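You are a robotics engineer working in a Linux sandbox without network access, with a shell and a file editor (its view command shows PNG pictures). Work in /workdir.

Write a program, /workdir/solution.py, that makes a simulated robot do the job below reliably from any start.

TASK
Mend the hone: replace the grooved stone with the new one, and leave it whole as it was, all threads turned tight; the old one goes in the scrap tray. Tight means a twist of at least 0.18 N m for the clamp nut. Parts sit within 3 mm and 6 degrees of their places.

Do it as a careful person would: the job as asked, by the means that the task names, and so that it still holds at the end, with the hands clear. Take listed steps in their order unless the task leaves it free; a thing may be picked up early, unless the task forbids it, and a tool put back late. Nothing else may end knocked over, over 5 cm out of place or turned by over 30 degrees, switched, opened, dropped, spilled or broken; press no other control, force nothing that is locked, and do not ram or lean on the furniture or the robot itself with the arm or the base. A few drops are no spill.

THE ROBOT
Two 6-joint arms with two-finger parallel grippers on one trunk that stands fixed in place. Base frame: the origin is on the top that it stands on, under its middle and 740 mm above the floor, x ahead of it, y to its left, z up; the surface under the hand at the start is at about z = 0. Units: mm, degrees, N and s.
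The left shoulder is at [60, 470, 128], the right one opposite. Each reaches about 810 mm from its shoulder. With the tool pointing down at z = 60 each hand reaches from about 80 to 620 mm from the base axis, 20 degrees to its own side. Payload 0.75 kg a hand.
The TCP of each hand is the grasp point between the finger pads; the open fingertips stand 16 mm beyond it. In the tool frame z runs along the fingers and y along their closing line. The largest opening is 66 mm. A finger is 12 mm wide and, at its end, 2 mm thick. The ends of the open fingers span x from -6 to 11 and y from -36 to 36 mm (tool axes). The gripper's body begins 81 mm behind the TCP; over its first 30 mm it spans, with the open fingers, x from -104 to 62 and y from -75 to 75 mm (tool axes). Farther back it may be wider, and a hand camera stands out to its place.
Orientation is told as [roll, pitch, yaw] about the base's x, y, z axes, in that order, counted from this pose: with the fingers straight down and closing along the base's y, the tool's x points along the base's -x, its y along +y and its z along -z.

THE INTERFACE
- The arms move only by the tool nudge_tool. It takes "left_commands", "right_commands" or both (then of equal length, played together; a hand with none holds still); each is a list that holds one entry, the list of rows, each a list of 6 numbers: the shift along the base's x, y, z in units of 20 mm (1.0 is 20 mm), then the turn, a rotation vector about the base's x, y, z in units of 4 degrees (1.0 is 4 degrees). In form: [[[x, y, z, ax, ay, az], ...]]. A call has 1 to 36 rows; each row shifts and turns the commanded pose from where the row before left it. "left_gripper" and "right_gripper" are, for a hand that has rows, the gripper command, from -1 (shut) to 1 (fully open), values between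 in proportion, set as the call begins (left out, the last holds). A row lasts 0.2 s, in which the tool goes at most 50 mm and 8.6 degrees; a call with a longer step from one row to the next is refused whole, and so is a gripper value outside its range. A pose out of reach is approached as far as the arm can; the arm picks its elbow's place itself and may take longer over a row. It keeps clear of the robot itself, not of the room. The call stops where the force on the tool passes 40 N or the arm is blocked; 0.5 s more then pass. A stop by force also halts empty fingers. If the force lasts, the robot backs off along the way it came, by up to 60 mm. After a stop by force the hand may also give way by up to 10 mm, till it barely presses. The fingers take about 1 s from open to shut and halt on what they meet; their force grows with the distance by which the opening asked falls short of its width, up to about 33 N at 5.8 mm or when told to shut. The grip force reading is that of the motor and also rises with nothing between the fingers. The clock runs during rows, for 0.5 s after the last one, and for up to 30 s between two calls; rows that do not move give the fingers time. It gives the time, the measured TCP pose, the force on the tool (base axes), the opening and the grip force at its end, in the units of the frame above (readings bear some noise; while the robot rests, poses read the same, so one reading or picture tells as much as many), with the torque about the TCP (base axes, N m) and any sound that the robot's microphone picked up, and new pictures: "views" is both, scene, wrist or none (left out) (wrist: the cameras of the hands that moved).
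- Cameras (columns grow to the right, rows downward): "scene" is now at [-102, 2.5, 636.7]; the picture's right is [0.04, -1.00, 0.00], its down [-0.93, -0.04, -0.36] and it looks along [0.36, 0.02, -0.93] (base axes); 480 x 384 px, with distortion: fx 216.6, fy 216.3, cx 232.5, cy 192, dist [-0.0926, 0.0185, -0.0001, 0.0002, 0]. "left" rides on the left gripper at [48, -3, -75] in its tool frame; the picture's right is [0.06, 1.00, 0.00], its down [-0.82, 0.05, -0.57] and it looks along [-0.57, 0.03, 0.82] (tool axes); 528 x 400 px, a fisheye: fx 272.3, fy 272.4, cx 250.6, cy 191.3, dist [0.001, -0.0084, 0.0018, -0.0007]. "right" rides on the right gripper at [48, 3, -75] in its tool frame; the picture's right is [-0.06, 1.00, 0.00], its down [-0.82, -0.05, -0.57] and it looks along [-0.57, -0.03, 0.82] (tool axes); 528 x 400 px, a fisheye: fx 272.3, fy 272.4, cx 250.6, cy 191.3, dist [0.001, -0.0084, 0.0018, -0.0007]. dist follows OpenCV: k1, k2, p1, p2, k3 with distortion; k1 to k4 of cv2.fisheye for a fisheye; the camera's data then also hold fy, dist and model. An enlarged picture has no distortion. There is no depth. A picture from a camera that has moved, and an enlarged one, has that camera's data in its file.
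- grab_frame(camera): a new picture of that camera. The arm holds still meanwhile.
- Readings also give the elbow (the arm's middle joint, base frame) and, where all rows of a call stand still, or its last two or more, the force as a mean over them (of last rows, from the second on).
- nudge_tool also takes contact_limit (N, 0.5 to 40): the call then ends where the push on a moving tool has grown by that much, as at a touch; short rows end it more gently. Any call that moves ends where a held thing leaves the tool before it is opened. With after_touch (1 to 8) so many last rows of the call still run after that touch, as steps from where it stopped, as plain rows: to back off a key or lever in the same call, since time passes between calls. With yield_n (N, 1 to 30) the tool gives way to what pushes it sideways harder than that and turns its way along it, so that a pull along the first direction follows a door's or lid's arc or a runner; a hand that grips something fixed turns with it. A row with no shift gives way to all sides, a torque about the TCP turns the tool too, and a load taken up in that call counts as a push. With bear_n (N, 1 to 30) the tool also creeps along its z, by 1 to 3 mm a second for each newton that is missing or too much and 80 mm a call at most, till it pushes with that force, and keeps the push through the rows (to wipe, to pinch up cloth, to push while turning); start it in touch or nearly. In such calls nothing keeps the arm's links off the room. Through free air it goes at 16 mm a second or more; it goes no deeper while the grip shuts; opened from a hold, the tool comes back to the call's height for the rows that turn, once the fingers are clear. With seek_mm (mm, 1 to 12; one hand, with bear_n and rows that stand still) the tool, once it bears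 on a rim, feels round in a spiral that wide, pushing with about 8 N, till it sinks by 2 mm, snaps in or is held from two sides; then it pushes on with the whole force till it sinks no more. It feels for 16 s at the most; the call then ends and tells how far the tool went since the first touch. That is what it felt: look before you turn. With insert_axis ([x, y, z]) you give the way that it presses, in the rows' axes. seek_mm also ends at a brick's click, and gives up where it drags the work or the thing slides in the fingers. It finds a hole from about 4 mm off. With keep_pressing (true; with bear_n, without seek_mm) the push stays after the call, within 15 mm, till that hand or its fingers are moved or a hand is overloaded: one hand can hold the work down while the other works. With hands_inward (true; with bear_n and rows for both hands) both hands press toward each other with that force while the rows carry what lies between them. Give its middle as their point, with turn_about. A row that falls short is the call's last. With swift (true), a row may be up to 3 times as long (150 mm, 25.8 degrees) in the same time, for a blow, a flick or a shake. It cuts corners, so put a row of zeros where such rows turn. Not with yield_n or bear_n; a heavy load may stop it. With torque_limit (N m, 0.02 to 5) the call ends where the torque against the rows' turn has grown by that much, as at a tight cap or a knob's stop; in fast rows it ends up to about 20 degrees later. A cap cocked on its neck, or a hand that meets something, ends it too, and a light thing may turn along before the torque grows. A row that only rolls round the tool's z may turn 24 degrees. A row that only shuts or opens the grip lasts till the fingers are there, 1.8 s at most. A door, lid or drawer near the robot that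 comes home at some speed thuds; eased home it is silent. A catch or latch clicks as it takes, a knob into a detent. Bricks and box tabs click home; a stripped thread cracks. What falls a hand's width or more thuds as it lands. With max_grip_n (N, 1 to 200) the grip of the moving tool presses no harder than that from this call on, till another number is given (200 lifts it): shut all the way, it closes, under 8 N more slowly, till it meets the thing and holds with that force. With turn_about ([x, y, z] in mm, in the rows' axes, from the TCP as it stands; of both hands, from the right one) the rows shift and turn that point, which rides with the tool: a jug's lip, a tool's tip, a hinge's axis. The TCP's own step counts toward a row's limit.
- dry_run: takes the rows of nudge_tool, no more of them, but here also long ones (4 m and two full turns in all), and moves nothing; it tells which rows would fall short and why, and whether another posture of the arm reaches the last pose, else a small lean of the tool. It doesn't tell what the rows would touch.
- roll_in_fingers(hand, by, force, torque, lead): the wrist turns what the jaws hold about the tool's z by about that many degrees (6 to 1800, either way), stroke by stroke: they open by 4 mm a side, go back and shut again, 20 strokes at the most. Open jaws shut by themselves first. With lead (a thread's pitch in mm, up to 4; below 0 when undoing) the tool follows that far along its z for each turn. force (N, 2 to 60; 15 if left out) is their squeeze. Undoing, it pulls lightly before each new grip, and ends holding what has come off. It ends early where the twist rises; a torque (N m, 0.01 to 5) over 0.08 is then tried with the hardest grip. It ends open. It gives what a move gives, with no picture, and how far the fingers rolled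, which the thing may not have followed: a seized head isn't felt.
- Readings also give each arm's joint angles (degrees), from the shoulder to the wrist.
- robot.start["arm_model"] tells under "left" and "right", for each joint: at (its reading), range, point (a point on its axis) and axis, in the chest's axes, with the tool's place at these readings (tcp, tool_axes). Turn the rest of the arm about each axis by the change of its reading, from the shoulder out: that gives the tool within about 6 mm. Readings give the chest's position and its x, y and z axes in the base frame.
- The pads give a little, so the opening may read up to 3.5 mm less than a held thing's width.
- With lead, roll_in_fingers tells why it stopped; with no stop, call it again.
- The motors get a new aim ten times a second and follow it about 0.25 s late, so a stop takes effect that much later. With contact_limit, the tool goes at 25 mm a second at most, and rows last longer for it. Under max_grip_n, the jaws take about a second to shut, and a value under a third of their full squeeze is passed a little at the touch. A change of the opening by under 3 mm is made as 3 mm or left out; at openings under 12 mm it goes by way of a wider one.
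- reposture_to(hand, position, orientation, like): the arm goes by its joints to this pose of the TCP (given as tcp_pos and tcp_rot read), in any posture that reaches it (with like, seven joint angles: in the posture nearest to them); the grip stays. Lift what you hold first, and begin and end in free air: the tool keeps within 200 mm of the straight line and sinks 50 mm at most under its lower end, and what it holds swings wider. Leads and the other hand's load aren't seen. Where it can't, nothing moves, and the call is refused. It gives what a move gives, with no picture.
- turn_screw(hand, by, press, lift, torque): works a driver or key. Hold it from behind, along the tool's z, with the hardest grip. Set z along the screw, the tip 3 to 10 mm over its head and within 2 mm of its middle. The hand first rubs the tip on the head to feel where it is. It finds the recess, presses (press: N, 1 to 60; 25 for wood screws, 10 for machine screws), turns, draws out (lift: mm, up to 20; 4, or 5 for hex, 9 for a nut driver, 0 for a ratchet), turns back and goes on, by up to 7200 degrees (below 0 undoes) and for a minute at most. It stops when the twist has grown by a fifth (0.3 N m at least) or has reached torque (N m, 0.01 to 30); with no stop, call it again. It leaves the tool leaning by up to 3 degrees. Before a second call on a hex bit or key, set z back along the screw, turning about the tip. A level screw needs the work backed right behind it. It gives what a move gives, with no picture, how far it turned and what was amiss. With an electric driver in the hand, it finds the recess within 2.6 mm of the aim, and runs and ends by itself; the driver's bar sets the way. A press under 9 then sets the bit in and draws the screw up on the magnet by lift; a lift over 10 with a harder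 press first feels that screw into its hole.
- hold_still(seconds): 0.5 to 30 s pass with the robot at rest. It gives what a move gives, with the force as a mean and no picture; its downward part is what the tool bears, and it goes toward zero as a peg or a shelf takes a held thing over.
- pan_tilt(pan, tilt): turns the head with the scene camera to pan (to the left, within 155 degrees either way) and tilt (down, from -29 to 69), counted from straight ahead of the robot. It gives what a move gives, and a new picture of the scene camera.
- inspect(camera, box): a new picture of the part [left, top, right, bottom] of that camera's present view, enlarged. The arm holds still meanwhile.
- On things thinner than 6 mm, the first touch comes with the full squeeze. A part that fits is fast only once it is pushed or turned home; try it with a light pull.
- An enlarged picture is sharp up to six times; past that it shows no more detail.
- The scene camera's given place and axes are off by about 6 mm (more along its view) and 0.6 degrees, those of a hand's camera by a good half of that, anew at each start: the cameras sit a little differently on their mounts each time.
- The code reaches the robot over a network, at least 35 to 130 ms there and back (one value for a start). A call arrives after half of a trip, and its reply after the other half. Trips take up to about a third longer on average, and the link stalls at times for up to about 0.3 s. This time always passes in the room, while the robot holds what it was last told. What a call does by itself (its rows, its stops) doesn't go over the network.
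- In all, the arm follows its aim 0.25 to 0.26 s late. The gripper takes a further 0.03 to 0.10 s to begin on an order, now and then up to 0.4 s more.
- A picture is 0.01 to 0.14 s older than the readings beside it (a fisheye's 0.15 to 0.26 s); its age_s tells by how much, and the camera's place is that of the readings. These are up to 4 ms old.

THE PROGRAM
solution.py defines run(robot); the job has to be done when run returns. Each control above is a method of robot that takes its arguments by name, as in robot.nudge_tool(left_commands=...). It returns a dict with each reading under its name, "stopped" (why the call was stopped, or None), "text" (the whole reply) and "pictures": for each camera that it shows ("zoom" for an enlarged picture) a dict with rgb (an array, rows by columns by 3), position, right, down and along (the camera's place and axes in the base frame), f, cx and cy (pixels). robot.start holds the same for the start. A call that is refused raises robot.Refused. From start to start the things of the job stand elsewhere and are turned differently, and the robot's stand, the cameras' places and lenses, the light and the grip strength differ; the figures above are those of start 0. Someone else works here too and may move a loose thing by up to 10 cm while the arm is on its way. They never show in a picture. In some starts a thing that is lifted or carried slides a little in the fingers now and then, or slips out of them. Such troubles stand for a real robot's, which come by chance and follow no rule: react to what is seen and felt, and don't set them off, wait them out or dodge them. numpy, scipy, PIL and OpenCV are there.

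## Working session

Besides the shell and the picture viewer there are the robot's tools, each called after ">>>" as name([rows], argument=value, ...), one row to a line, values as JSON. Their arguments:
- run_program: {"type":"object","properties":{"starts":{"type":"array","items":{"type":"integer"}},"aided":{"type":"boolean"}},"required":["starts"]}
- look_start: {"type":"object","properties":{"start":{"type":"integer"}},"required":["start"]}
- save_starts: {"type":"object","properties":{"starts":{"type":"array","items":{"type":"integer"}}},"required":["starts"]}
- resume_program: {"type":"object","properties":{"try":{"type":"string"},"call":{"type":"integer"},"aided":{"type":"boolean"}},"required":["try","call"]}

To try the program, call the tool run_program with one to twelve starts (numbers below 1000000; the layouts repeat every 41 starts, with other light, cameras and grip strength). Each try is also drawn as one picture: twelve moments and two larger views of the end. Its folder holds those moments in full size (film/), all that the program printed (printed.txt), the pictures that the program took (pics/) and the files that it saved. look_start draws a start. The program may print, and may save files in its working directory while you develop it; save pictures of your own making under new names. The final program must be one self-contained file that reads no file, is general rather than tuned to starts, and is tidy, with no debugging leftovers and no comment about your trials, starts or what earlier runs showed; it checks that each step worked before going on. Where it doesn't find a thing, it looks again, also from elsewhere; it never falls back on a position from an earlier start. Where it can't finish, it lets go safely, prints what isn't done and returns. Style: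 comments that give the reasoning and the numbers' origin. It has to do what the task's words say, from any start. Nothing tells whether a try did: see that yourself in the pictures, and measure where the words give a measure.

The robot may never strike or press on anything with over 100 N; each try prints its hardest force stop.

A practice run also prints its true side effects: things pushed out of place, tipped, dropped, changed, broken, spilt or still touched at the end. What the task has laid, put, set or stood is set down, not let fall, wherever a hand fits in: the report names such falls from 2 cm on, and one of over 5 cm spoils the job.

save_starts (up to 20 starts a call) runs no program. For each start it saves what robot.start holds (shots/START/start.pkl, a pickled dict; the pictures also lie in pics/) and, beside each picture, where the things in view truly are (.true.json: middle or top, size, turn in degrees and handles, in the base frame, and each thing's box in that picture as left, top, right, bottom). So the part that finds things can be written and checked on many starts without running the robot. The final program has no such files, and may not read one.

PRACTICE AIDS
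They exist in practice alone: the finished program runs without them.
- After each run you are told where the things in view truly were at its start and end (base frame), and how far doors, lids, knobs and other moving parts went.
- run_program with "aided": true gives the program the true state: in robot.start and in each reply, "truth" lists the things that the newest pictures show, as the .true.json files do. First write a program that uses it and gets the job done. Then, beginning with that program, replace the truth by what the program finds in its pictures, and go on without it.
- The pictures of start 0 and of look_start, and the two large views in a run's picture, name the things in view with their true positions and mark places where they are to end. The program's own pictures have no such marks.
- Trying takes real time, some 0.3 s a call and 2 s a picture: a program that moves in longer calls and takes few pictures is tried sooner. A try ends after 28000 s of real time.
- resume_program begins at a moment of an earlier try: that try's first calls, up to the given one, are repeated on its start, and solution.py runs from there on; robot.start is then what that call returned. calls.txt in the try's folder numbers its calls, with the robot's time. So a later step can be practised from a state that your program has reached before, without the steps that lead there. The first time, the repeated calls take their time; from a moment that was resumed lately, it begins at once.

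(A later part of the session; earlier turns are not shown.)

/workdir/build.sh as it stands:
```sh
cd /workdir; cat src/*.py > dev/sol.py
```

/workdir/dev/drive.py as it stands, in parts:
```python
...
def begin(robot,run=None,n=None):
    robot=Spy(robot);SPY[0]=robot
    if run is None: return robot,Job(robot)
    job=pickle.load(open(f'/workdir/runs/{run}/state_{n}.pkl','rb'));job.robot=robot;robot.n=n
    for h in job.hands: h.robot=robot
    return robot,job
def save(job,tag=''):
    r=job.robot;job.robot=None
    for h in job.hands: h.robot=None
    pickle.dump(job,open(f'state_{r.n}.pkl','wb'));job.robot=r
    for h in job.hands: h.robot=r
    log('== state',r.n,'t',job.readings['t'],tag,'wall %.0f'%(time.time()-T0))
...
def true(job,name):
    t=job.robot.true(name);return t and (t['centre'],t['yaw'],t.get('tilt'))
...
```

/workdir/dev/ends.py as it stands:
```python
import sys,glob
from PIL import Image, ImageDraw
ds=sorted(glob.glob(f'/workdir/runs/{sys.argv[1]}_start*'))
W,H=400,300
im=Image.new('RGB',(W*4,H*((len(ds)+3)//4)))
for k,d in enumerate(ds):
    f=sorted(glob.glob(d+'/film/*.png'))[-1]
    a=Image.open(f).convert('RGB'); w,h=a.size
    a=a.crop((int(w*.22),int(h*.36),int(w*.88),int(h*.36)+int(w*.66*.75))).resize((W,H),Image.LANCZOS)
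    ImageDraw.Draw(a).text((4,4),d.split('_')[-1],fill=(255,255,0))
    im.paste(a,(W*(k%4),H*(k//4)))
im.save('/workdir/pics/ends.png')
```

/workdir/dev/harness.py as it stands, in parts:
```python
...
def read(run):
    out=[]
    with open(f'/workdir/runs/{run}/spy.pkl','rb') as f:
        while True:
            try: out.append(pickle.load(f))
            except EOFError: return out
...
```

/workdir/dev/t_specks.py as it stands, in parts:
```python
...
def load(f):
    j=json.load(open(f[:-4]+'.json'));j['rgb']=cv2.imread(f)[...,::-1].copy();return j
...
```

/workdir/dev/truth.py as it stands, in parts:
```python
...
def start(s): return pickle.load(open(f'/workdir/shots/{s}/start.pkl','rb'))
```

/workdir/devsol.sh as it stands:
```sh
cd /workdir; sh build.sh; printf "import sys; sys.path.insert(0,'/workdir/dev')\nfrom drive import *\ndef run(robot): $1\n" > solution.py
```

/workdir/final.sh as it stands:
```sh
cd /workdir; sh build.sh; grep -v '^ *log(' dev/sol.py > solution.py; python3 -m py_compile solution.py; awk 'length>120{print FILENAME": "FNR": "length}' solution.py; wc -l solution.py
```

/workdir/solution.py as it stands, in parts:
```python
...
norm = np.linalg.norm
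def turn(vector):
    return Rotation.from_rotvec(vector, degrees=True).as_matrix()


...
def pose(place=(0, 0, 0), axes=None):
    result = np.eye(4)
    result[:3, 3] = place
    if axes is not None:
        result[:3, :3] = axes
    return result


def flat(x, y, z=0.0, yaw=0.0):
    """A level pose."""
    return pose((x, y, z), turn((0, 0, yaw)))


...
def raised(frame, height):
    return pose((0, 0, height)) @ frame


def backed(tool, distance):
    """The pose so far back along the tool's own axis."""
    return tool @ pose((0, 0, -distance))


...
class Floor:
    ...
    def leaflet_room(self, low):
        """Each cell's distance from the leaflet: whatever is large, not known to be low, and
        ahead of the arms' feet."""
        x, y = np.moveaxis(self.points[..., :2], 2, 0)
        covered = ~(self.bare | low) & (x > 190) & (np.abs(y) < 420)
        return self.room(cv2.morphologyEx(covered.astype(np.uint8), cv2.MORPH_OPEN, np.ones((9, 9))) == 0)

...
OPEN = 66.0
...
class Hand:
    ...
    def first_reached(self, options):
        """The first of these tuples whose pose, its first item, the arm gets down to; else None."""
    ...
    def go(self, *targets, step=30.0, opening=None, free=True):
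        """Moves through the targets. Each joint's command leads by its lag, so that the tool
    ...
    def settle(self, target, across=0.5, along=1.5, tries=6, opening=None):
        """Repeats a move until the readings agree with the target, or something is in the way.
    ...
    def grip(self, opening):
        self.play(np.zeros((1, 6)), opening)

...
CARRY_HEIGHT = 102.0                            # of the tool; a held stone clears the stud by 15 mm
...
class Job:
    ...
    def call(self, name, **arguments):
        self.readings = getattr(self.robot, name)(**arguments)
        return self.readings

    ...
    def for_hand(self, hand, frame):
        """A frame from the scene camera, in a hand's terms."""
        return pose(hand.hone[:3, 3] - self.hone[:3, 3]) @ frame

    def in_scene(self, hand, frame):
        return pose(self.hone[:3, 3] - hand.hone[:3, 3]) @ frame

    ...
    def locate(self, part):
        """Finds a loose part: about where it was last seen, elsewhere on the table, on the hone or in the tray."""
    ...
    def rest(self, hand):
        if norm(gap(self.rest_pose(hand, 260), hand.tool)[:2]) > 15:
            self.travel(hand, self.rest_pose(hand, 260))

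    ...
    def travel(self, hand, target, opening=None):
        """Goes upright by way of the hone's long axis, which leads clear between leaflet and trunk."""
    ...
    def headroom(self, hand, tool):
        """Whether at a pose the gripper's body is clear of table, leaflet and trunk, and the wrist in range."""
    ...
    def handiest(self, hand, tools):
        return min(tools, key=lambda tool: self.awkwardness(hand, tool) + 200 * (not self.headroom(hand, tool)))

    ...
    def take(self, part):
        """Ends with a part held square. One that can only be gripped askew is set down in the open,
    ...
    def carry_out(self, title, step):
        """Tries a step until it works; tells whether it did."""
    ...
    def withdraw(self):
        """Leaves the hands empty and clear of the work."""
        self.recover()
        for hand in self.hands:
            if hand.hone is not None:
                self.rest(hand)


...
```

```bash
cd /workdir && cat >> dev/drive.py <<'E'

def traytest(robot):
    """Stone let fall into the tray; nut put on the stone in the tray or at the leaflet's foot."""
    robot,job=begin(robot);seed=int(abs(robot.start['left_tcp_pos'][0])*10);rng=np.random.default_rng(seed)
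    steps=job.steps()
    def do(*ks): return all(job.carry_out(*steps[k]) and (save(job,str(k)) or True) for k in ks)
    if not do(0,1,2): return
    hand,part=job.near,job.old
    job.carry_out('take',lambda:job.take(part))
    lie=job.for_hand(hand,job.tray)@flat(rng.uniform(-20,20),rng.uniform(-15,15),CARRY_HEIGHT-11,rng.uniform(-15,15))
    job.travel(hand,job.handiest(hand,[lie@flat(0,0,0,y)@part.grasp for y in (0,180)]))
    part.at,part.in_hand=hand.tool@part.in_hand,None
    hand.grip(OPEN);job.call('hold_still',seconds=2);n=robot.n
    if not do(3): return
    print('stone again',robot.n-n,'calls')
    if not do(4,5): return
    part=job.nut;job.carry_out('take',lambda:job.take(part))
    if seed%2:
        t=robot.true('grooved stone');lie=job.for_hand(hand,flat(*t['centre'][:2],30+7+3,t['yaw']))@flat(rng.choice([-45,45]),rng.uniform(-4,4))
        tool=job.handiest(hand,[lie@flat(0,0,0,y)@part.grasp for y in range(0,360,30)]);print('nut on stone')
    else:
        pts=job.floor.points.reshape(-1,3);room=job.leaflet_room.ravel()
        ok=(room>12)&(room<22)&(pts[:,0]<400)&(norm(pts[:,:2]-hand.shoulder,axis=1)<560)&(norm(pts-job.hone[:3,3],axis=1)<260)
        opts=[job.for_hand(hand,flat(*p[:2],7+3))@flat(0,0,0,y)@pose(axes=turn((0,l,0)))@part.grasp for p in pts[ok][::3] for y in range(0,360,30) for l in (0,15,-15)]
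        opts=[o for o in opts if job.headroom(hand,o)];rng.shuffle(opts)
        r=hand.first_reached((o,) for o in opts)
        if r is None: print('no place');tool=hand.tool
        else: tool=r[0]
        print('nut at leaflet')
    job.travel(hand,raised(tool,30));hand.settle(tool,across=2)
    part.at,part.in_hand=hand.hone@flat(100,0,90),None
    hand.grip(40);hand.go(backed(hand.tool,60));job.rest(hand);save(job,'nut put')
    t=robot.true('clamp nut');print('nut true',t and (t['centre'],t.get('tilt')));n=robot.n
    job.carry_out('find',lambda:job.locate(part));print('found after',robot.n-n,'calls',job.in_scene(hand,part.at)[:3,3].round())
    print('ok' if do(6,7,8) else 'FAILED')
    job.withdraw()
E
sh devsol.sh 'traytest(robot)'; cat solution.py; python3 - <<'E'
import pickle,glob
for s in range(0,41):
    try: st=pickle.load(open(f'/workdir/shots/{s}/start.pkl','rb'))
    except Exception as e: continue
    print(s,int(abs(st['left_tcp_pos'][0])*10)%2,end='; ')
E
```

```text
import sys; sys.path.insert(0,'/workdir/dev')
from drive import *
def run(robot): traytest(robot)
0 0; 1 0; 2 1; 3 1; 4 1; 5 0; 6 0; 7 0; 8 1; 9 1; 10 1; 11 0; 12 1; 13 0; 14 0; 15 1; 16 1; 17 1; 18 0; 19 1; 20 1; 21 0; 22 1; 23 1; 24 1; 25 1; 26 1; 27 1; 28 0; 29 1; 30 1; 31 1; 32 0; 33 0; 34 1; 35 1; 36 1; 37 0; 38 1; 39 0; 40 0; 
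```

>>> run_program(starts=[1,2,6,8,11,12], aided=true)

```text
start 1: the program ran to its end; ended at 905 s after 505 calls; force stops 0; side effects: none; picture: runs/054_start1/film.png
truly, at the start (base frame, mm): new stone middle [201.0, 296.0, 13.0], turned -12.0 degrees; stone clamp middle [145.0, -1.0, 45.0], turned -90.0 degrees; clamp nut middle [145.0, -9.0, 59.0], turned -90.0 degrees; grooved stone middle [145.0, 75.0, 25.0], turned -90.0 degrees; tray top [56.0, -178.0, 4.0], turned -70.0 degrees; honing leaflet middle [416.0, 19.0, 133.0], turned -74.0 degrees; scrap tray middle [56.0, -178.0, 13.0], turned -70.0 degrees
truly, at the end (base frame, mm): new stone middle [146.0, 76.0, 25.0], turned -90.0 degrees; stone clamp middle [145.0, 0.0, 45.0], turned -91.0 degrees; clamp nut middle [145.0, -9.0, 59.0], turned -134.0 degrees; grooved stone middle [57.0, -180.0, 17.0], turned -71.0 degrees; tray top [56.0, -178.0, 4.0], turned -70.0 degrees; middling rawhide disc middle [205.0, -650.0, 7.0], turned -90.0 degrees; wide brass plate middle [115.0, -650.0, 4.0], turned -90.0 degrees; steel spacer middle [25.0, -650.0, 4.0], turned -90.0 degrees; scrap tray middle [56.0, -178.0, 13.0], turned -70.0 degrees; smallest rawhide disc middle [115.0, -740.0, 7.0], turned -90.0 degrees
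stone again 44 calls
nut at leaflet
nut true ([316.0, -51.0, 7.0], 0)
found after 18 calls [319. -59.   8.]
The nut bore a twist of 0.32 N m, as read.
ok

start 2: the program ran to its end; ended at 884 s after 464 calls; force stops 0; side effects: none; picture: runs/054_start2/film.png
truly, at the start (base frame, mm): new stone middle [91.0, 258.0, 13.0], turned -166.0 degrees; stone clamp middle [145.0, -1.0, 45.0], turned -90.0 degrees; clamp nut middle [145.0, -9.0, 59.0], turned -90.0 degrees; grooved stone middle [145.0, 75.0, 25.0], turned -90.0 degrees; tray top [229.0, -163.0, 4.0], turned -78.0 degrees; honing leaflet middle [430.0, 189.0, 133.0], turned -80.0 degrees; scrap tray middle [229.0, -163.0, 13.0], turned -78.0 degrees
truly, at the end (base frame, mm): new stone middle [145.0, 75.0, 25.0], turned -90.0 degrees; stone clamp middle [145.0, 0.0, 45.0], turned -90.0 degrees; clamp nut middle [145.0, -9.0, 59.0], turned 142.0 degrees; grooved stone middle [241.0, -171.0, 17.0], turned -77.0 degrees; tray top [229.0, -163.0, 4.0], turned -78.0 degrees; middling rawhide disc middle [205.0, -650.0, 7.0], turned -90.0 degrees; honing leaflet middle [430.0, 189.0, 133.0], turned -80.0 degrees; wide brass plate middle [115.0, -650.0, 4.0], turned -90.0 degrees; scrap tray middle [229.0, -163.0, 13.0], turned -78.0 degrees; steel spacer middle [25.0, -650.0, 4.0], turned -90.0 degrees; smallest rawhide disc middle [115.0, -740.0, 7.0], turned -90.0 degrees
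stone again 46 calls
nut on stone
nut true ([252.0, -216.0, 37.0], 0)
found after 40 calls [ 251. -212.   36.]
The nut bore a twist of 0.39 N m, as read.
ok

start 6: the program ran to its end; ended at 931 s after 612 calls; force stops 0; side effects: none; picture: runs/054_start6/film.png
truly, at the start (base frame, mm): new stone middle [143.0, -305.0, 13.0], turned 167.0 degrees; stone clamp middle [105.0, 51.0, 45.0], turned 90.0 degrees; clamp nut middle [105.0, 59.0, 59.0], turned 90.0 degrees; grooved stone middle [105.0, -25.0, 25.0], turned 90.0 degrees; tray top [34.0, 236.0, 4.0], turned 53.0 degrees; largest rawhide disc middle [385.0, 430.0, 7.0], turned 101.0 degrees; scrap tray middle [34.0, 236.0, 13.0], turned 53.0 degrees
truly, at the end (base frame, mm): new stone middle [104.0, -26.0, 25.0], turned 90.0 degrees; stone clamp middle [105.0, 50.0, 45.0], turned 90.0 degrees; clamp nut middle [105.0, 59.0, 59.0], turned 82.0 degrees; grooved stone middle [42.0, 235.0, 17.0], turned 61.0 degrees; tray top [34.0, 236.0, 4.0], turned 53.0 degrees; largest rawhide disc middle [385.0, 430.0, 7.0], turned 101.0 degrees; steel spacer middle [225.0, 700.0, 4.0], turned 90.0 degrees; scrap tray middle [34.0, 236.0, 13.0], turned 53.0 degrees; wide brass plate middle [135.0, 700.0, 4.0], turned 90.0 degrees; middling rawhide disc middle [45.0, 700.0, 7.0], turned 90.0 degrees
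stone again 48 calls
no place
nut at leaflet
nut true ([150.0, 159.0, 7.0], 0)
found after 8 calls [147. 155.   8.]
The nut bore a twist of 0.34 N m, as read.
ok

start 8: the program ran to its end; ended at 1054 s after 645 calls; force stops 0; side effects: none; picture: runs/054_start8/film.png
truly, at the start (base frame, mm): new stone middle [10.0, 279.0, 13.0], turned 66.0 degrees; stone clamp middle [95.0, -51.0, 45.0], turned -90.0 degrees; clamp nut middle [95.0, -59.0, 59.0], turned -90.0 degrees; grooved stone middle [95.0, 25.0, 25.0], turned -90.0 degrees; tray top [171.0, -273.0, 4.0], turned -72.0 degrees; honing leaflet middle [341.0, 73.0, 133.0], turned -97.0 degrees; scrap tray middle [171.0, -273.0, 13.0], turned -72.0 degrees
truly, at the end (base frame, mm): new stone middle [96.0, 24.0, 25.0], turned 90.0 degrees; stone clamp middle [94.0, -50.0, 45.0], turned -89.0 degrees; clamp nut middle [95.0, -59.0, 59.0], turned 79.0 degrees; grooved stone middle [188.0, -277.0, 17.0], turned -76.0 degrees; tray top [171.0, -273.0, 4.0], turned -72.0 degrees; scrap tray middle [171.0, -273.0, 13.0], turned -72.0 degrees; middling rawhide disc middle [155.0, -700.0, 7.0], turned -90.0 degrees; honing leaflet middle [341.0, 73.0, 133.0], turned -97.0 degrees; wide brass plate middle [65.0, -700.0, 4.0], turned -90.0 degrees
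stone again 45 calls
nut on stone
nut true ([179.0, -235.0, 37.0], 0)
found after 12 calls [ 174. -236.   36.]
The nut bore a twist of 0.38 N m, as read.
ok

start 11: the program ran to its end; ended at 854 s after 502 calls; force stops 0; side effects: none; picture: runs/054_start11/film.png
truly, at the start (base frame, mm): new stone middle [97.0, 260.0, 13.0], turned -29.0 degrees; stone clamp middle [145.0, -1.0, 45.0], turned -90.0 degrees; clamp nut middle [145.0, -9.0, 59.0], turned -90.0 degrees; grooved stone middle [145.0, 75.0, 25.0], turned -90.0 degrees; tray top [159.0, -209.0, 4.0], turned -103.0 degrees; honing leaflet middle [413.0, 146.0, 133.0], turned -86.0 degrees; scrap tray middle [159.0, -209.0, 13.0], turned -103.0 degrees
truly, at the end (base frame, mm): new stone middle [146.0, 74.0, 25.0], turned -90.0 degrees; stone clamp middle [146.0, 0.0, 45.0], turned -91.0 degrees; clamp nut middle [145.0, -9.0, 59.0], turned -159.0 degrees; grooved stone middle [162.0, -213.0, 17.0], turned -104.0 degrees; tray top [159.0, -209.0, 4.0], turned -103.0 degrees; middling rawhide disc middle [205.0, -650.0, 7.0], turned -90.0 degrees; scrap tray middle [159.0, -209.0, 13.0], turned -103.0 degrees; wide brass plate middle [115.0, -650.0, 4.0], turned -90.0 degrees; honing leaflet middle [417.0, 150.0, 133.0], turned -85.0 degrees; steel spacer middle [25.0, -650.0, 4.0], turned -90.0 degrees; smallest rawhide disc middle [115.0, -740.0, 7.0], turned -90.0 degrees
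stone again 46 calls
nut at leaflet
nut true ([316.0, -66.0, 7.0], 0)
found after 21 calls [319. -55.   6.]
The nut bore a twist of 0.35 N m, as read.
ok

start 12: the program ran to its end; ended at 874 s after 538 calls; force stops 0; side effects: none; picture: runs/054_start12/film.png
truly, at the start (base frame, mm): new stone middle [103.0, 281.0, 13.0], turned -22.0 degrees; stone clamp middle [95.0, -1.0, 45.0], turned -90.0 degrees; clamp nut middle [95.0, -9.0, 59.0], turned -90.0 degrees; grooved stone middle [95.0, 75.0, 25.0], turned -90.0 degrees; tray top [16.0, -213.0, 4.0], turned -120.0 degrees; honing leaflet middle [371.0, 125.0, 133.0], turned -76.0 degrees; scrap tray middle [16.0, -213.0, 13.0], turned -120.0 degrees
truly, at the end (base frame, mm): new stone middle [96.0, 74.0, 25.0], turned -90.0 degrees; stone clamp middle [95.0, 0.0, 45.0], turned -90.0 degrees; clamp nut middle [95.0, -9.0, 59.0], turned 28.0 degrees; grooved stone middle [17.0, -206.0, 17.0], turned -116.0 degrees; tray top [16.0, -213.0, 4.0], turned -120.0 degrees; middling rawhide disc middle [155.0, -650.0, 7.0], turned -90.0 degrees; honing leaflet middle [371.0, 125.0, 133.0], turned -76.0 degrees; wide brass plate middle [65.0, -650.0, 4.0], turned -90.0 degrees; scrap tray middle [16.0, -213.0, 13.0], turned -120.0 degrees; steel spacer middle [-25.0, -650.0, 4.0], turned -90.0 degrees; smallest rawhide disc middle [65.0, -740.0, 7.0], turned -90.0 degrees
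stone again 46 calls
nut on stone
nut true ([38.0, -169.0, 37.0], 0)
found after 11 calls [  32. -165.   40.]
The nut bore a twist of 0.35 N m, as read.
ok
```

```bash
cd /workdir/dev && python3 - <<'E'
from harness import *
R=read('054_start11');last=None
for n,(name,k,r) in enumerate(R):
    for t in r.get('truth') or []:
        if t['name']=='honing leaflet' and t['centre']!=last:
            last=t['centre'];print(n,name,last,t['yaw'],t.get('size'))
for n,(name,k,r) in enumerate(R):
    if 325<n<385 and name=='nudge_tool': print(n,r['right_tcp_pos'],r['right_tcp_rot'],r['right_ft_force'],r['right_gripper_width'])
E
grep "== state" ../runs/054_start11/log.txt; grep -A45 "nut put" ../runs/054_start2/log.txt | cut -c1-120 | head -20
```

```text
0 start [413.0, 146.0, 133.0] -86.0 [420.0, 193.0, 265.0]
302 nudge_tool [413.0, 147.0, 133.0] -86.0 [420.0, 193.0, 265.0]
303 nudge_tool [414.0, 147.0, 133.0] -86.0 [420.0, 193.0, 265.0]
306 nudge_tool [417.0, 150.0, 133.0] -85.0 [420.0, 193.0, 265.0]
327 [248.0, -430.9, 259.5] [-1.6, 0.8, 0.1] [-0.8, 0.1, -1.2] 66.0
329 [320.5, -93.3, 113.3] [-1.2, 1.9, 74.8] [0.7, 0.5, -0.4] 66.0
332 [307.7, -88.9, 114.5] [-1.0, 1.4, 69.4] [0.6, 0.8, -1.2] 66.0
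335 [311.6, -91.6, 115.0] [-1.0, 1.5, 70.8] [0.6, 1.2, 0.2] 66.0
339 [318.3, -69.2, 69.8] [-1.3, 1.6, 76.1] [-1.4, -0.8, -0.7] 66.0
340 [318.4, -67.4, 51.4] [-1.1, 1.7, 76.2] [-0.2, 1.5, -0.2] 66.0
343 [318.3, -67.3, 50.3] [-1.1, 1.5, 76.0] [1.7, 3.4, 0.1] 37.1
344 [316.6, -69.1, 46.3] [-0.9, 1.7, 75.9] [-1.7, -1.9, -0.2] 37.1
345 [317.3, -68.7, 40.9] [-1.0, 1.8, 76.0] [-0.3, -1.3, -0.3] 37.1
346 [317.3, -68.5, 37.7] [-1.0, 1.8, 75.9] [-0.3, -0.7, -1.3] 37.1
347 [317.3, -68.0, 35.3] [-1.1, 1.6, 75.9] [-0.1, -0.6, -1.2] 37.1
348 [317.0, -69.1, 30.5] [-1.0, 1.8, 75.9] [-0.9, -0.6, -0.4] 37.1
349 [318.0, -67.1, 27.9] [-1.1, 1.3, 76.0] [1.4, 2.3, 0.5] 37.1
350 [317.0, -68.1, 23.7] [-1.0, 1.5, 75.8] [0.5, -0.9, 0.1] 37.1
351 [317.5, -67.9, 20.3] [-1.0, 1.6, 75.8] [0.8, -1.0, 0.1] 37.1
352 [317.6, -67.9, 20.4] [-1.0, 1.6, 75.9] [0.0, -0.7, -0.3] 24.8
353 [317.6, -67.7, 101.5] [-1.0, 1.7, 75.7] [1.8, 3.0, -0.5] 24.8
355 [149.4, -14.0, 94.8] [-1.2, 1.6, 91.1] [0.0, -1.6, -2.6] 24.8
356 [149.6, -11.6, 86.2] [-1.2, 1.5, 91.1] [-0.2, 1.1, -1.1] 24.8
357 [149.2, -13.3, 84.9] [-1.2, 1.7, 91.1] [0.0, -1.4, -0.4] 24.8
358 [149.1, -12.6, 85.1] [-1.3, 1.5, 91.0] [-0.2, 2.8, -0.8] 24.8
361 [149.1, -11.3, 88.6] [-1.3, 1.5, 91.0] [-0.3, 1.6, 0.2] 24.8
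362 [148.6, -13.2, 86.7] [-1.2, 1.9, 91.3] [-0.4, -2.8, -1.8] 24.8
363 [148.7, -11.8, 88.3] [-1.3, 1.7, 91.3] [-1.1, -1.8, -2.1] 24.8
364 [148.7, -11.8, 88.5] [-1.3, 1.7, 91.3] [-0.8, -2.1, -1.7] 24.8
365 [148.7, -11.0, 86.6] [-1.2, 1.7, 91.2] [0.4, 0.8, -0.5] 24.8
366 [150.3, -11.4, 87.6] [-1.3, 1.5, 91.2] [-1.0, 0.8, -0.3] 24.8
367 [150.0, -12.4, 84.3] [-1.2, 1.7, 91.2] [1.1, 1.2, -0.4] 24.8
368 [149.0, -12.9, 82.3] [-1.1, 1.8, 91.2] [1.4, 1.1, 0.1] 24.8
369 [148.9, -12.7, 80.5] [-1.2, 1.7, 91.3] [0.5, 2.9, -0.3] 24.8
370 [148.8, -12.6, 80.5] [-1.2, 1.7, 91.2] [0.4, -1.5, 2.3] 24.8
371 [148.8, -12.6, 80.5] [-1.2, 1.7, 91.2] [-0.6, -3.6, 6.9] 24.8
372 [148.9, -12.7, 80.5] [-1.2, 1.7, 91.2] [0.5, 0.5, -1.6] 24.8
375 [148.7, -12.3, 80.5] [-1.2, 1.5, 91.2] [0.3, -0.5, 5.8] 24.8
376 [148.0, -12.0, 80.4] [-2.5, -0.9, 31.2] [-0.3, -3.2, -2.9] 24.8
378 [148.0, -12.1, 80.9] [-2.5, -0.7, 31.1] [2.4, 6.6, -12.8] 24.8
379 [147.9, -12.1, 80.9] [-2.5, -0.7, 31.1] [-0.2, 2.5, -1.8] 24.8
380 [147.9, -12.1, 80.9] [-2.5, -0.7, 31.1] [-0.1, 1.0, -0.3] 37.7
381 [148.1, -12.5, 81.1] [2.6, -0.7, -119.4] [0.0, 1.4, -0.1] 37.7
382 [148.1, -11.4, 80.7] [1.9, -0.6, -119.0] [0.0, 0.0, -1.3] 37.7
383 [149.3, -12.3, 79.2] [1.9, -0.6, -119.0] [0.9, -0.6, -0.9] 37.7
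384 [149.3, -12.1, 79.5] [1.8, -0.6, -119.0] [0.4, -0.8, -0.8] 37.7
26 == state 26 t 41.4 0 wall 78
101 == state 101 t 159.3 1 wall 320
124 == state 124 t 197.2 2 wall 395
183 == state 183 t 308.8 3 wall 567
230 == state 230 t 382.0 4 wall 683
276 == state 276 t 455.5 5 wall 806
309 == state 309 t 516.5 nut put wall 901
430 == state 430 t 774.0 6 wall 1446
497 == state 497 t 843.0 7 wall 1588
499 == state 499 t 849.7 8 wall 1596
289 == state 289 t 496.5 nut put wall 906
330     found nut [204.4 104.9  36.    0.    0.   83.9]
333     found nut [204.4 104.9  36.    0.    0.   77.9]
336     found nut [204.3 104.8  36.    0.    0.   89.9]
337     grasp [   0.    0.   12.   -0.   -0. -120.] lean 0 opening 37
341     near [ 0.4 -0.6 -0.6  0.   0.   0. ]
354     fit 0.82 [-0.  -0.1  0.4  0.   0.6 -0. ]
354     hold nut [ 1.2 -0.1 -0.5  0.   0.2  0. ]
362     fit 0.81 [ 0.  -0.1  0.  -0.  -0.1 -0. ]
362     hold nut [ 1.2 -0.1 -0.5 -0.   0.   0. ]
363     fit 0.85 [-0.8 -0.3 -0.1 -0.   0.  -0. ]
371     fit 0.86 [ 0.9 -0.2 -0.1 -0.  -0.1  0. ]
371     hold nut [ 2.1 -0.2 -0.6 -0.  -0.   0. ]
372     fit 0.84 [ 0.2  0.4 -0.3 -0.   0.   0. ]
372     off nut [-0.29 -0.    7.89  0.04  0.35  0.17]
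375     fit 0.79 [-0.1 -0.1 -0.5 -0.  -1.  -0. ]
375     hold nut [ 2.2 -0.1 -0.6 -0.  -1.  -0. ]
375     rise 7.9 7.4
387     fit 0.85 [-0.1 -0.3  0.3  0.   0.5 -0. ]
387     hold nut [-0.4 -0.3  0.2  0.   0.5 -0. ]
```

```bash
cd /workdir && sh final.sh && python3 dev/unused.py | head -2 && diff sol_B.py solution.py; cp solution.py sol_C.py
```

```text
1854 solution.py
once: []
unknown: set()
634c634
<         self.bare = np.zeros(self.points.shape[:2], bool)
---
>         self.bare = self.once_bare = np.zeros(self.points.shape[:2], bool)
640a641
>         self.once_bare = self.once_bare | self.bare
657,660c658,665
<         """Places of small things that lie by themselves on the table."""
<         _, _, stats, middles = cv2.connectedComponentsWithStats((~self.bare).astype(np.uint8))
<         areas = stats[:, cv2.CC_STAT_AREA]
<         return [flat(*(middle * self.CELL - self.RADIUS)) for middle in middles[(areas > 5) & (areas < 60)]]
---
>         """Places of small things that lie by themselves on the table, or have come to lie against others."""
>         fresh = cv2.morphologyEx((self.once_bare & ~self.bare).astype(np.uint8), cv2.MORPH_OPEN, np.ones((3, 3)))
>         places = []
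>         for covered in ((~self.bare).astype(np.uint8), fresh):
>             _, _, stats, middles = cv2.connectedComponentsWithStats(covered)
>             areas = stats[:, cv2.CC_STAT_AREA]
>             places += [flat(*(middle * self.CELL - self.RADIUS)) for middle in middles[(areas > 5) & (areas < 60)]]
>         return places
1043a1049
>         self.leave_in_tray = False              # whether the grooved stone is done with once it lies there
1154a1161,1166
>     def supports_about(self, ground):
>         """The heights of the table and of the things that the nut may have fallen on about a place."""
>         tops = [carry(frame, box_points(box))[:, 2].max() - ground[2, 3] for frame, box in self.things_beside(self.nut)
>                 if box_distance(carry(inv(frame) @ ground, (0, 0, 20)), box) < 48]
>         return {0} | {round(top) for top in tops if top < SUPPORTS[-1] + 5}
> 
1163,1164c1175
<                 on_hone = inside(carry(inv(self.near.hone), place[:3, 3]), PLATE, 45)
<                 match = self.nut_near(view, place, 32, SUPPORTS if on_hone else (0,))
---
>                 match = self.nut_near(view, place, 32, self.supports_about(place))
1560c1571,1573
<             return
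---
>             if self.leave_in_tray:
>                 return
>             self.leave_in_tray = True           # it has only fallen in, and gets one try to be set down
1569a1583
>         self.leave_in_tray = True
```

>>> run_program(starts=[324,325,326,327,328,329,330,331,332,333,334,335], aided=false)

```text
start 324: the program ran to its end; ended at 823 s after 510 calls; force stops 0; side effects: none; picture: runs/055_start324/film.png
truly, at the start (base frame, mm): new stone middle [147.0, 311.0, 13.0], turned -18.0 degrees; stone clamp middle [145.0, -1.0, 45.0], turned -90.0 degrees; clamp nut middle [145.0, -9.0, 59.0], turned -90.0 degrees; grooved stone middle [145.0, 75.0, 25.0], turned -90.0 degrees; tray top [172.0, -220.0, 4.0], turned -69.0 degrees; honing leaflet middle [429.0, 129.0, 133.0], turned -92.0 degrees; scrap tray middle [172.0, -220.0, 13.0], turned -69.0 degrees
truly, at the end (base frame, mm): new stone middle [145.0, 76.0, 25.0], turned -90.0 degrees; stone clamp middle [145.0, 0.0, 45.0], turned -90.0 degrees; clamp nut middle [145.0, -9.0, 59.0], turned -12.0 degrees; grooved stone middle [188.0, -216.0, 17.0], turned -80.0 degrees; tray top [172.0, -220.0, 4.0], turned -69.0 degrees; scrap tray middle [172.0, -220.0, 13.0], turned -69.0 degrees; middling rawhide disc middle [205.0, -650.0, 7.0], turned -90.0 degrees; wide brass plate middle [115.0, -650.0, 4.0], turned -90.0 degrees; honing leaflet middle [429.0, 129.0, 133.0], turned -92.0 degrees; steel spacer middle [25.0, -650.0, 4.0], turned -90.0 degrees; smallest rawhide disc middle [115.0, -740.0, 7.0], turned -90.0 degrees
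Trying to put the clamp on: the clamp stops 23 mm short of its seat.
The nut bore a twist of 0.31 N m, as read.
The hone is mended.

start 325: the program ran to its end; ended at 637 s after 383 calls; force stops 0; side effects: none; picture: runs/055_start325/film.png
truly, at the start (base frame, mm): new stone middle [159.0, 203.0, 13.0], turned -12.0 degrees; stone clamp middle [145.0, -1.0, 45.0], turned -90.0 degrees; clamp nut middle [145.0, -9.0, 59.0], turned -90.0 degrees; grooved stone middle [145.0, 75.0, 25.0], turned -90.0 degrees; tray top [27.0, -189.0, 4.0], turned -80.0 degrees; honing leaflet middle [373.0, -33.0, 133.0], turned -89.0 degrees; scrap tray middle [27.0, -189.0, 13.0], turned -80.0 degrees
truly, at the end (base frame, mm): new stone middle [146.0, 74.0, 25.0], turned -90.0 degrees; stone clamp middle [145.0, 0.0, 45.0], turned -90.0 degrees; clamp nut middle [145.0, -9.0, 59.0], turned 112.0 degrees; grooved stone middle [21.0, -187.0, 17.0], turned -72.0 degrees; tray top [27.0, -189.0, 4.0], turned -80.0 degrees; middling rawhide disc middle [205.0, -650.0, 7.0], turned -90.0 degrees; wide brass plate middle [115.0, -650.0, 4.0], turned -90.0 degrees; steel spacer middle [25.0, -650.0, 4.0], turned -90.0 degrees; scrap tray middle [27.0, -189.0, 13.0], turned -80.0 degrees; smallest rawhide disc middle [115.0, -740.0, 7.0], turned -90.0 degrees
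The nut bore a twist of 0.36 N m, as read.
The hone is mended.

start 326: the program ran to its end; ended at 604 s after 368 calls; force stops 0; side effects: none; picture: runs/055_start326/film.png
truly, at the start (base frame, mm): new stone middle [228.0, 293.0, 13.0], turned 15.0 degrees; stone clamp middle [145.0, -1.0, 45.0], turned -90.0 degrees; clamp nut middle [145.0, -9.0, 59.0], turned -90.0 degrees; grooved stone middle [145.0, 75.0, 25.0], turned -90.0 degrees; tray top [115.0, -182.0, 4.0], turned -89.0 degrees; honing leaflet middle [405.0, 33.0, 133.0], turned -90.0 degrees; scrap tray middle [115.0, -182.0, 13.0], turned -89.0 degrees
truly, at the end (base frame, mm): new stone middle [146.0, 74.0, 25.0], turned -90.0 degrees; stone clamp middle [145.0, -1.0, 45.0], turned -91.0 degrees; clamp nut middle [145.0, -9.0, 59.0], turned 145.0 degrees; grooved stone middle [121.0, -175.0, 17.0], turned -95.0 degrees; tray top [115.0, -182.0, 4.0], turned -89.0 degrees; middling rawhide disc middle [205.0, -650.0, 7.0], turned -90.0 degrees; wide brass plate middle [115.0, -650.0, 4.0], turned -90.0 degrees; scrap tray middle [115.0, -182.0, 13.0], turned -89.0 degrees; steel spacer middle [25.0, -650.0, 4.0], turned -90.0 degrees; smallest rawhide disc middle [115.0, -740.0, 7.0], turned -90.0 degrees
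The nut bore a twist of 0.35 N m, as read.
The hone is mended.

start 327: the program ran to its end; ended at 741 s after 500 calls; force stops 0; side effects: none; picture: runs/055_start327/film.png
truly, at the start (base frame, mm): new stone middle [180.0, 177.0, 13.0], turned -71.0 degrees; stone clamp middle [95.0, -51.0, 45.0], turned -90.0 degrees; clamp nut middle [95.0, -59.0, 59.0], turned -90.0 degrees; grooved stone middle [95.0, 25.0, 25.0], turned -90.0 degrees; tray top [180.0, -239.0, 4.0], turned -106.0 degrees; honing leaflet middle [407.0, -73.0, 133.0], turned -90.0 degrees; scrap tray middle [180.0, -239.0, 13.0], turned -106.0 degrees
truly, at the end (base frame, mm): new stone middle [96.0, 25.0, 25.0], turned -90.0 degrees; stone clamp middle [94.0, -50.0, 45.0], turned -88.0 degrees; clamp nut middle [95.0, -59.0, 59.0], turned -4.0 degrees; grooved stone middle [176.0, -233.0, 17.0], turned -103.0 degrees; tray top [180.0, -239.0, 4.0], turned -106.0 degrees; scrap tray middle [180.0, -239.0, 13.0], turned -106.0 degrees; middling rawhide disc middle [155.0, -700.0, 7.0], turned -90.0 degrees; wide brass plate middle [65.0, -700.0, 4.0], turned -90.0 degrees; honing leaflet middle [407.0, -73.0, 133.0], turned -90.0 degrees
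The nut bore a twist of 0.33 N m, as read.
The hone is mended.

start 328: the program ran to its end; ended at 807 s after 550 calls; force stops 0; side effects: none; picture: runs/055_start328/film.png
truly, at the start (base frame, mm): new stone middle [109.0, 317.0, 13.0], turned 39.0 degrees; stone clamp middle [95.0, -51.0, 45.0], turned -90.0 degrees; clamp nut middle [95.0, -59.0, 59.0], turned -90.0 degrees; grooved stone middle [95.0, 25.0, 25.0], turned -90.0 degrees; tray top [12.0, -238.0, 4.0], turned -98.0 degrees; honing leaflet middle [316.0, -89.0, 133.0], turned -90.0 degrees; scrap tray middle [12.0, -238.0, 13.0], turned -98.0 degrees
truly, at the end (base frame, mm): new stone middle [96.0, 26.0, 25.0], turned 90.0 degrees; stone clamp middle [95.0, -51.0, 45.0], turned -90.0 degrees; clamp nut middle [95.0, -59.0, 59.0], turned 48.0 degrees; grooved stone middle [20.0, -231.0, 17.0], turned -98.0 degrees; tray top [12.0, -237.0, 4.0], turned -98.0 degrees; middling rawhide disc middle [155.0, -700.0, 7.0], turned -90.0 degrees; honing leaflet middle [316.0, -89.0, 133.0], turned -90.0 degrees; scrap tray middle [12.0, -237.0, 13.0], turned -98.0 degrees; wide brass plate middle [65.0, -700.0, 4.0], turned -90.0 degrees
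The nut bore a twist of 0.33 N m, as read.
The hone is mended.

start 329: the program ran to its end; ended at 679 s after 422 calls; force stops 0; side effects: none; picture: runs/055_start329/film.png
truly, at the start (base frame, mm): new stone middle [201.0, 296.0, 13.0], turned -12.0 degrees; stone clamp middle [145.0, -1.0, 45.0], turned -90.0 degrees; clamp nut middle [145.0, -9.0, 59.0], turned -90.0 degrees; grooved stone middle [145.0, 75.0, 25.0], turned -90.0 degrees; tray top [56.0, -178.0, 4.0], turned -70.0 degrees; honing leaflet middle [416.0, 19.0, 133.0], turned -74.0 degrees; scrap tray middle [56.0, -178.0, 13.0], turned -70.0 degrees
truly, at the end (base frame, mm): new stone middle [146.0, 75.0, 25.0], turned -90.0 degrees; stone clamp middle [145.0, 0.0, 45.0], turned -91.0 degrees; clamp nut middle [145.0, -9.0, 59.0], turned 151.0 degrees; grooved stone middle [58.0, -180.0, 17.0], turned -71.0 degrees; tray top [56.0, -178.0, 4.0], turned -70.0 degrees; middling rawhide disc middle [205.0, -650.0, 7.0], turned -90.0 degrees; wide brass plate middle [115.0, -650.0, 4.0], turned -90.0 degrees; steel spacer middle [25.0, -650.0, 4.0], turned -90.0 degrees; scrap tray middle [56.0, -178.0, 13.0], turned -70.0 degrees; smallest rawhide disc middle [115.0, -740.0, 7.0], turned -90.0 degrees
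The nut bore a twist of 0.33 N m, as read.
The hone is mended.

start 330: the program ran to its end; ended at 707 s after 424 calls; force stops 0; side effects: none; picture: runs/055_start330/film.png
truly, at the start (base frame, mm): new stone middle [91.0, 258.0, 13.0], turned -166.0 degrees; stone clamp middle [145.0, -1.0, 45.0], turned -90.0 degrees; clamp nut middle [145.0, -9.0, 59.0], turned -90.0 degrees; grooved stone middle [145.0, 75.0, 25.0], turned -90.0 degrees; tray top [229.0, -163.0, 4.0], turned -78.0 degrees; honing leaflet middle [430.0, 189.0, 133.0], turned -80.0 degrees; scrap tray middle [229.0, -163.0, 13.0], turned -78.0 degrees
truly, at the end (base frame, mm): new stone middle [146.0, 75.0, 25.0], turned -90.0 degrees; stone clamp middle [145.0, 0.0, 45.0], turned -90.0 degrees; clamp nut middle [145.0, -9.0, 59.0], turned 100.0 degrees; grooved stone middle [232.0, -164.0, 17.0], turned -77.0 degrees; tray top [229.0, -163.0, 4.0], turned -78.0 degrees; middling rawhide disc middle [205.0, -650.0, 7.0], turned -90.0 degrees; honing leaflet middle [430.0, 189.0, 133.0], turned -80.0 degrees; wide brass plate middle [115.0, -650.0, 4.0], turned -90.0 degrees; scrap tray middle [229.0, -163.0, 13.0], turned -78.0 degrees; steel spacer middle [25.0, -650.0, 4.0], turned -90.0 degrees; smallest rawhide disc middle [115.0, -740.0, 7.0], turned -90.0 degrees
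The nut bore a twist of 0.36 N m, as read.
The hone is mended.

start 331: the program ran to its end; ended at 731 s after 461 calls; force stops 0; side effects: none; picture: runs/055_start331/film.png
truly, at the start (base frame, mm): new stone middle [274.0, 232.0, 13.0], turned -76.0 degrees; stone clamp middle [145.0, -1.0, 45.0], turned -90.0 degrees; clamp nut middle [145.0, -9.0, 59.0], turned -90.0 degrees; grooved stone middle [145.0, 75.0, 25.0], turned -90.0 degrees; tray top [111.0, -247.0, 4.0], turned -80.0 degrees; honing leaflet middle [462.0, 52.0, 133.0], turned -87.0 degrees; scrap tray middle [111.0, -247.0, 13.0], turned -80.0 degrees
truly, at the end (base frame, mm): new stone middle [144.0, 75.0, 25.0], turned -90.0 degrees; stone clamp middle [145.0, -1.0, 45.0], turned -90.0 degrees; clamp nut middle [145.0, -9.0, 59.0], turned -116.0 degrees; grooved stone middle [106.0, -234.0, 17.0], turned -81.0 degrees; tray top [111.0, -247.0, 4.0], turned -80.0 degrees; middling rawhide disc middle [205.0, -650.0, 7.0], turned -90.0 degrees; scrap tray middle [111.0, -247.0, 13.0], turned -80.0 degrees; wide brass plate middle [115.0, -650.0, 4.0], turned -90.0 degrees; steel spacer middle [25.0, -650.0, 4.0], turned -90.0 degrees; smallest rawhide disc middle [115.0, -740.0, 7.0], turned -90.0 degrees
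The nut bore a twist of 0.38 N m, as read.
The hone is mended.

start 332: the program ran to its end; ended at 830 s after 528 calls; force stops 0; side effects: none; picture: runs/055_start332/film.png
truly, at the start (base frame, mm): new stone middle [274.0, -413.0, 13.0], turned -154.0 degrees; stone clamp middle [155.0, 1.0, 45.0], turned 90.0 degrees; clamp nut middle [155.0, 9.0, 59.0], turned 90.0 degrees; grooved stone middle [155.0, -75.0, 25.0], turned 90.0 degrees; tray top [49.0, 192.0, 4.0], turned 82.0 degrees; largest rawhide disc middle [435.0, 380.0, 7.0], turned 101.0 degrees; steel spacer middle [275.0, 650.0, 4.0], turned 90.0 degrees; wide brass plate middle [185.0, 650.0, 4.0], turned 90.0 degrees; smallest rawhide disc middle [185.0, 740.0, 7.0], turned 90.0 degrees; middling rawhide disc middle [95.0, 650.0, 7.0], turned 90.0 degrees; small rawhide disc middle [280.0, 830.0, 7.0], turned 90.0 degrees
truly, at the end (base frame, mm): new stone middle [156.0, -74.0, 25.0], turned -90.0 degrees; stone clamp middle [155.0, 1.0, 45.0], turned 90.0 degrees; clamp nut middle [155.0, 9.0, 59.0], turned -69.0 degrees; grooved stone middle [57.0, 193.0, 17.0], turned 80.0 degrees; tray top [49.0, 192.0, 4.0], turned 82.0 degrees; largest rawhide disc middle [435.0, 380.0, 7.0], turned 101.0 degrees; steel spacer middle [275.0, 650.0, 4.0], turned 90.0 degrees; wide brass plate middle [185.0, 650.0, 4.0], turned 90.0 degrees; scrap tray middle [49.0, 192.0, 13.0], turned 82.0 degrees
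Trying to scrap the grooved stone: the left arm was stopped (stopped in row 14 (left hand): the held thing left the tool; the commanded pose is now the measured one).
Trying to scrap the grooved stone: the left arm was stopped (stopped in row 8 (left hand): the held thing left the tool; the commanded pose is now the measured one).
The nut bore a twist of 0.35 N m, as read.
The hone is mended.

start 333: the program ran to its end; ended at 694 s after 436 calls; force stops 0; side effects: none; picture: runs/055_start333/film.png
truly, at the start (base frame, mm): new stone middle [189.0, 319.0, 13.0], turned -133.0 degrees; stone clamp middle [145.0, -1.0, 45.0], turned -90.0 degrees; clamp nut middle [145.0, -9.0, 59.0], turned -90.0 degrees; grooved stone middle [145.0, 75.0, 25.0], turned -90.0 degrees; tray top [99.0, -198.0, 4.0], turned -95.0 degrees; honing leaflet middle [413.0, -68.0, 133.0], turned -104.0 degrees; scrap tray middle [99.0, -198.0, 13.0], turned -95.0 degrees
truly, at the end (base frame, mm): new stone middle [146.0, 76.0, 25.0], turned -90.0 degrees; stone clamp middle [145.0, 0.0, 45.0], turned -90.0 degrees; clamp nut middle [145.0, -9.0, 59.0], turned 65.0 degrees; grooved stone middle [107.0, -197.0, 17.0], turned -95.0 degrees; tray top [99.0, -198.0, 4.0], turned -95.0 degrees; middling rawhide disc middle [205.0, -650.0, 7.0], turned -90.0 degrees; wide brass plate middle [115.0, -650.0, 4.0], turned -90.0 degrees; scrap tray middle [99.0, -198.0, 13.0], turned -95.0 degrees; steel spacer middle [25.0, -650.0, 4.0], turned -90.0 degrees; smallest rawhide disc middle [115.0, -740.0, 7.0], turned -90.0 degrees; honing leaflet middle [413.0, -68.0, 133.0], turned -104.0 degrees
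Trying to put the clamp on: the right arm was stopped (stopped in row 6 (right hand): the held thing left the tool; the commanded pose is now the measured one).
The nut bore a twist of 0.34 N m, as read.
The hone is mended.

start 334: the program ran to its end; ended at 754 s after 478 calls; force stops 0; side effects: none; picture: runs/055_start334/film.png
truly, at the start (base frame, mm): new stone middle [143.0, -305.0, 13.0], turned 167.0 degrees; stone clamp middle [105.0, 51.0, 45.0], turned 90.0 degrees; clamp nut middle [105.0, 59.0, 59.0], turned 90.0 degrees; grooved stone middle [105.0, -25.0, 25.0], turned 90.0 degrees; tray top [34.0, 236.0, 4.0], turned 53.0 degrees; largest rawhide disc middle [385.0, 430.0, 7.0], turned 101.0 degrees; scrap tray middle [34.0, 236.0, 13.0], turned 53.0 degrees
truly, at the end (base frame, mm): new stone middle [104.0, -25.0, 25.0], turned 90.0 degrees; stone clamp middle [105.0, 50.0, 45.0], turned 90.0 degrees; clamp nut middle [105.0, 59.0, 59.0], turned 76.0 degrees; grooved stone middle [41.0, 234.0, 17.0], turned 61.0 degrees; tray top [34.0, 236.0, 4.0], turned 53.0 degrees; largest rawhide disc middle [385.0, 430.0, 7.0], turned 101.0 degrees; steel spacer middle [225.0, 700.0, 4.0], turned 90.0 degrees; scrap tray middle [34.0, 236.0, 13.0], turned 53.0 degrees; wide brass plate middle [135.0, 700.0, 4.0], turned 90.0 degrees; middling rawhide disc middle [45.0, 700.0, 7.0], turned 90.0 degrees
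The nut bore a twist of 0.34 N m, as read.
The hone is mended.

start 335: the program ran to its end; ended at 647 s after 402 calls; force stops 0; side effects: none; picture: runs/055_start335/film.png
truly, at the start (base frame, mm): new stone middle [205.0, 342.0, 13.0], turned 82.0 degrees; stone clamp middle [145.0, -1.0, 45.0], turned -90.0 degrees; clamp nut middle [145.0, -9.0, 59.0], turned -90.0 degrees; grooved stone middle [145.0, 75.0, 25.0], turned -90.0 degrees; tray top [108.0, -214.0, 4.0], turned -120.0 degrees; honing leaflet middle [382.0, 42.0, 133.0], turned -79.0 degrees; scrap tray middle [108.0, -214.0, 13.0], turned -120.0 degrees
truly, at the end (base frame, mm): new stone middle [146.0, 74.0, 25.0], turned 90.0 degrees; stone clamp middle [146.0, -1.0, 45.0], turned -91.0 degrees; clamp nut middle [145.0, -9.0, 59.0], turned 129.0 degrees; grooved stone middle [107.0, -210.0, 17.0], turned -123.0 degrees; tray top [108.0, -214.0, 4.0], turned -120.0 degrees; middling rawhide disc middle [205.0, -650.0, 7.0], turned -90.0 degrees; scrap tray middle [108.0, -214.0, 13.0], turned -120.0 degrees; wide brass plate middle [115.0, -650.0, 4.0], turned -90.0 degrees; steel spacer middle [25.0, -650.0, 4.0], turned -90.0 degrees; smallest rawhide disc middle [115.0, -740.0, 7.0], turned -90.0 degrees; honing leaflet middle [382.0, 42.0, 133.0], turned -79.0 degrees
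The nut bore a twist of 0.38 N m, as read.
The hone is mended.
```

```bash
cd /workdir && python3 dev/ends.py 055 && ls runs/055_start324/pics | grep png | sort -n | sed -n '/^2[4-9][0-9]_/p;/^3[0-9][0-9]_/p' | sed 's/.png//' | tr '\n' ' '
```

```text
241_left 246_left 260_left 265_left 272_left 279_left 282_right 287_right 304_zoom 310_zoom 311_zoom 314_zoom 315_zoom 321_scene 324_zoom 336_right 341_right 354_zoom 362_zoom 363_zoom 370_zoom 371_zoom 374_zoom 375_zoom 378_zoom 379_zoom 386_right 388_right 389_zoom 391_right 392_zoom 396_right 397_zoom 
```

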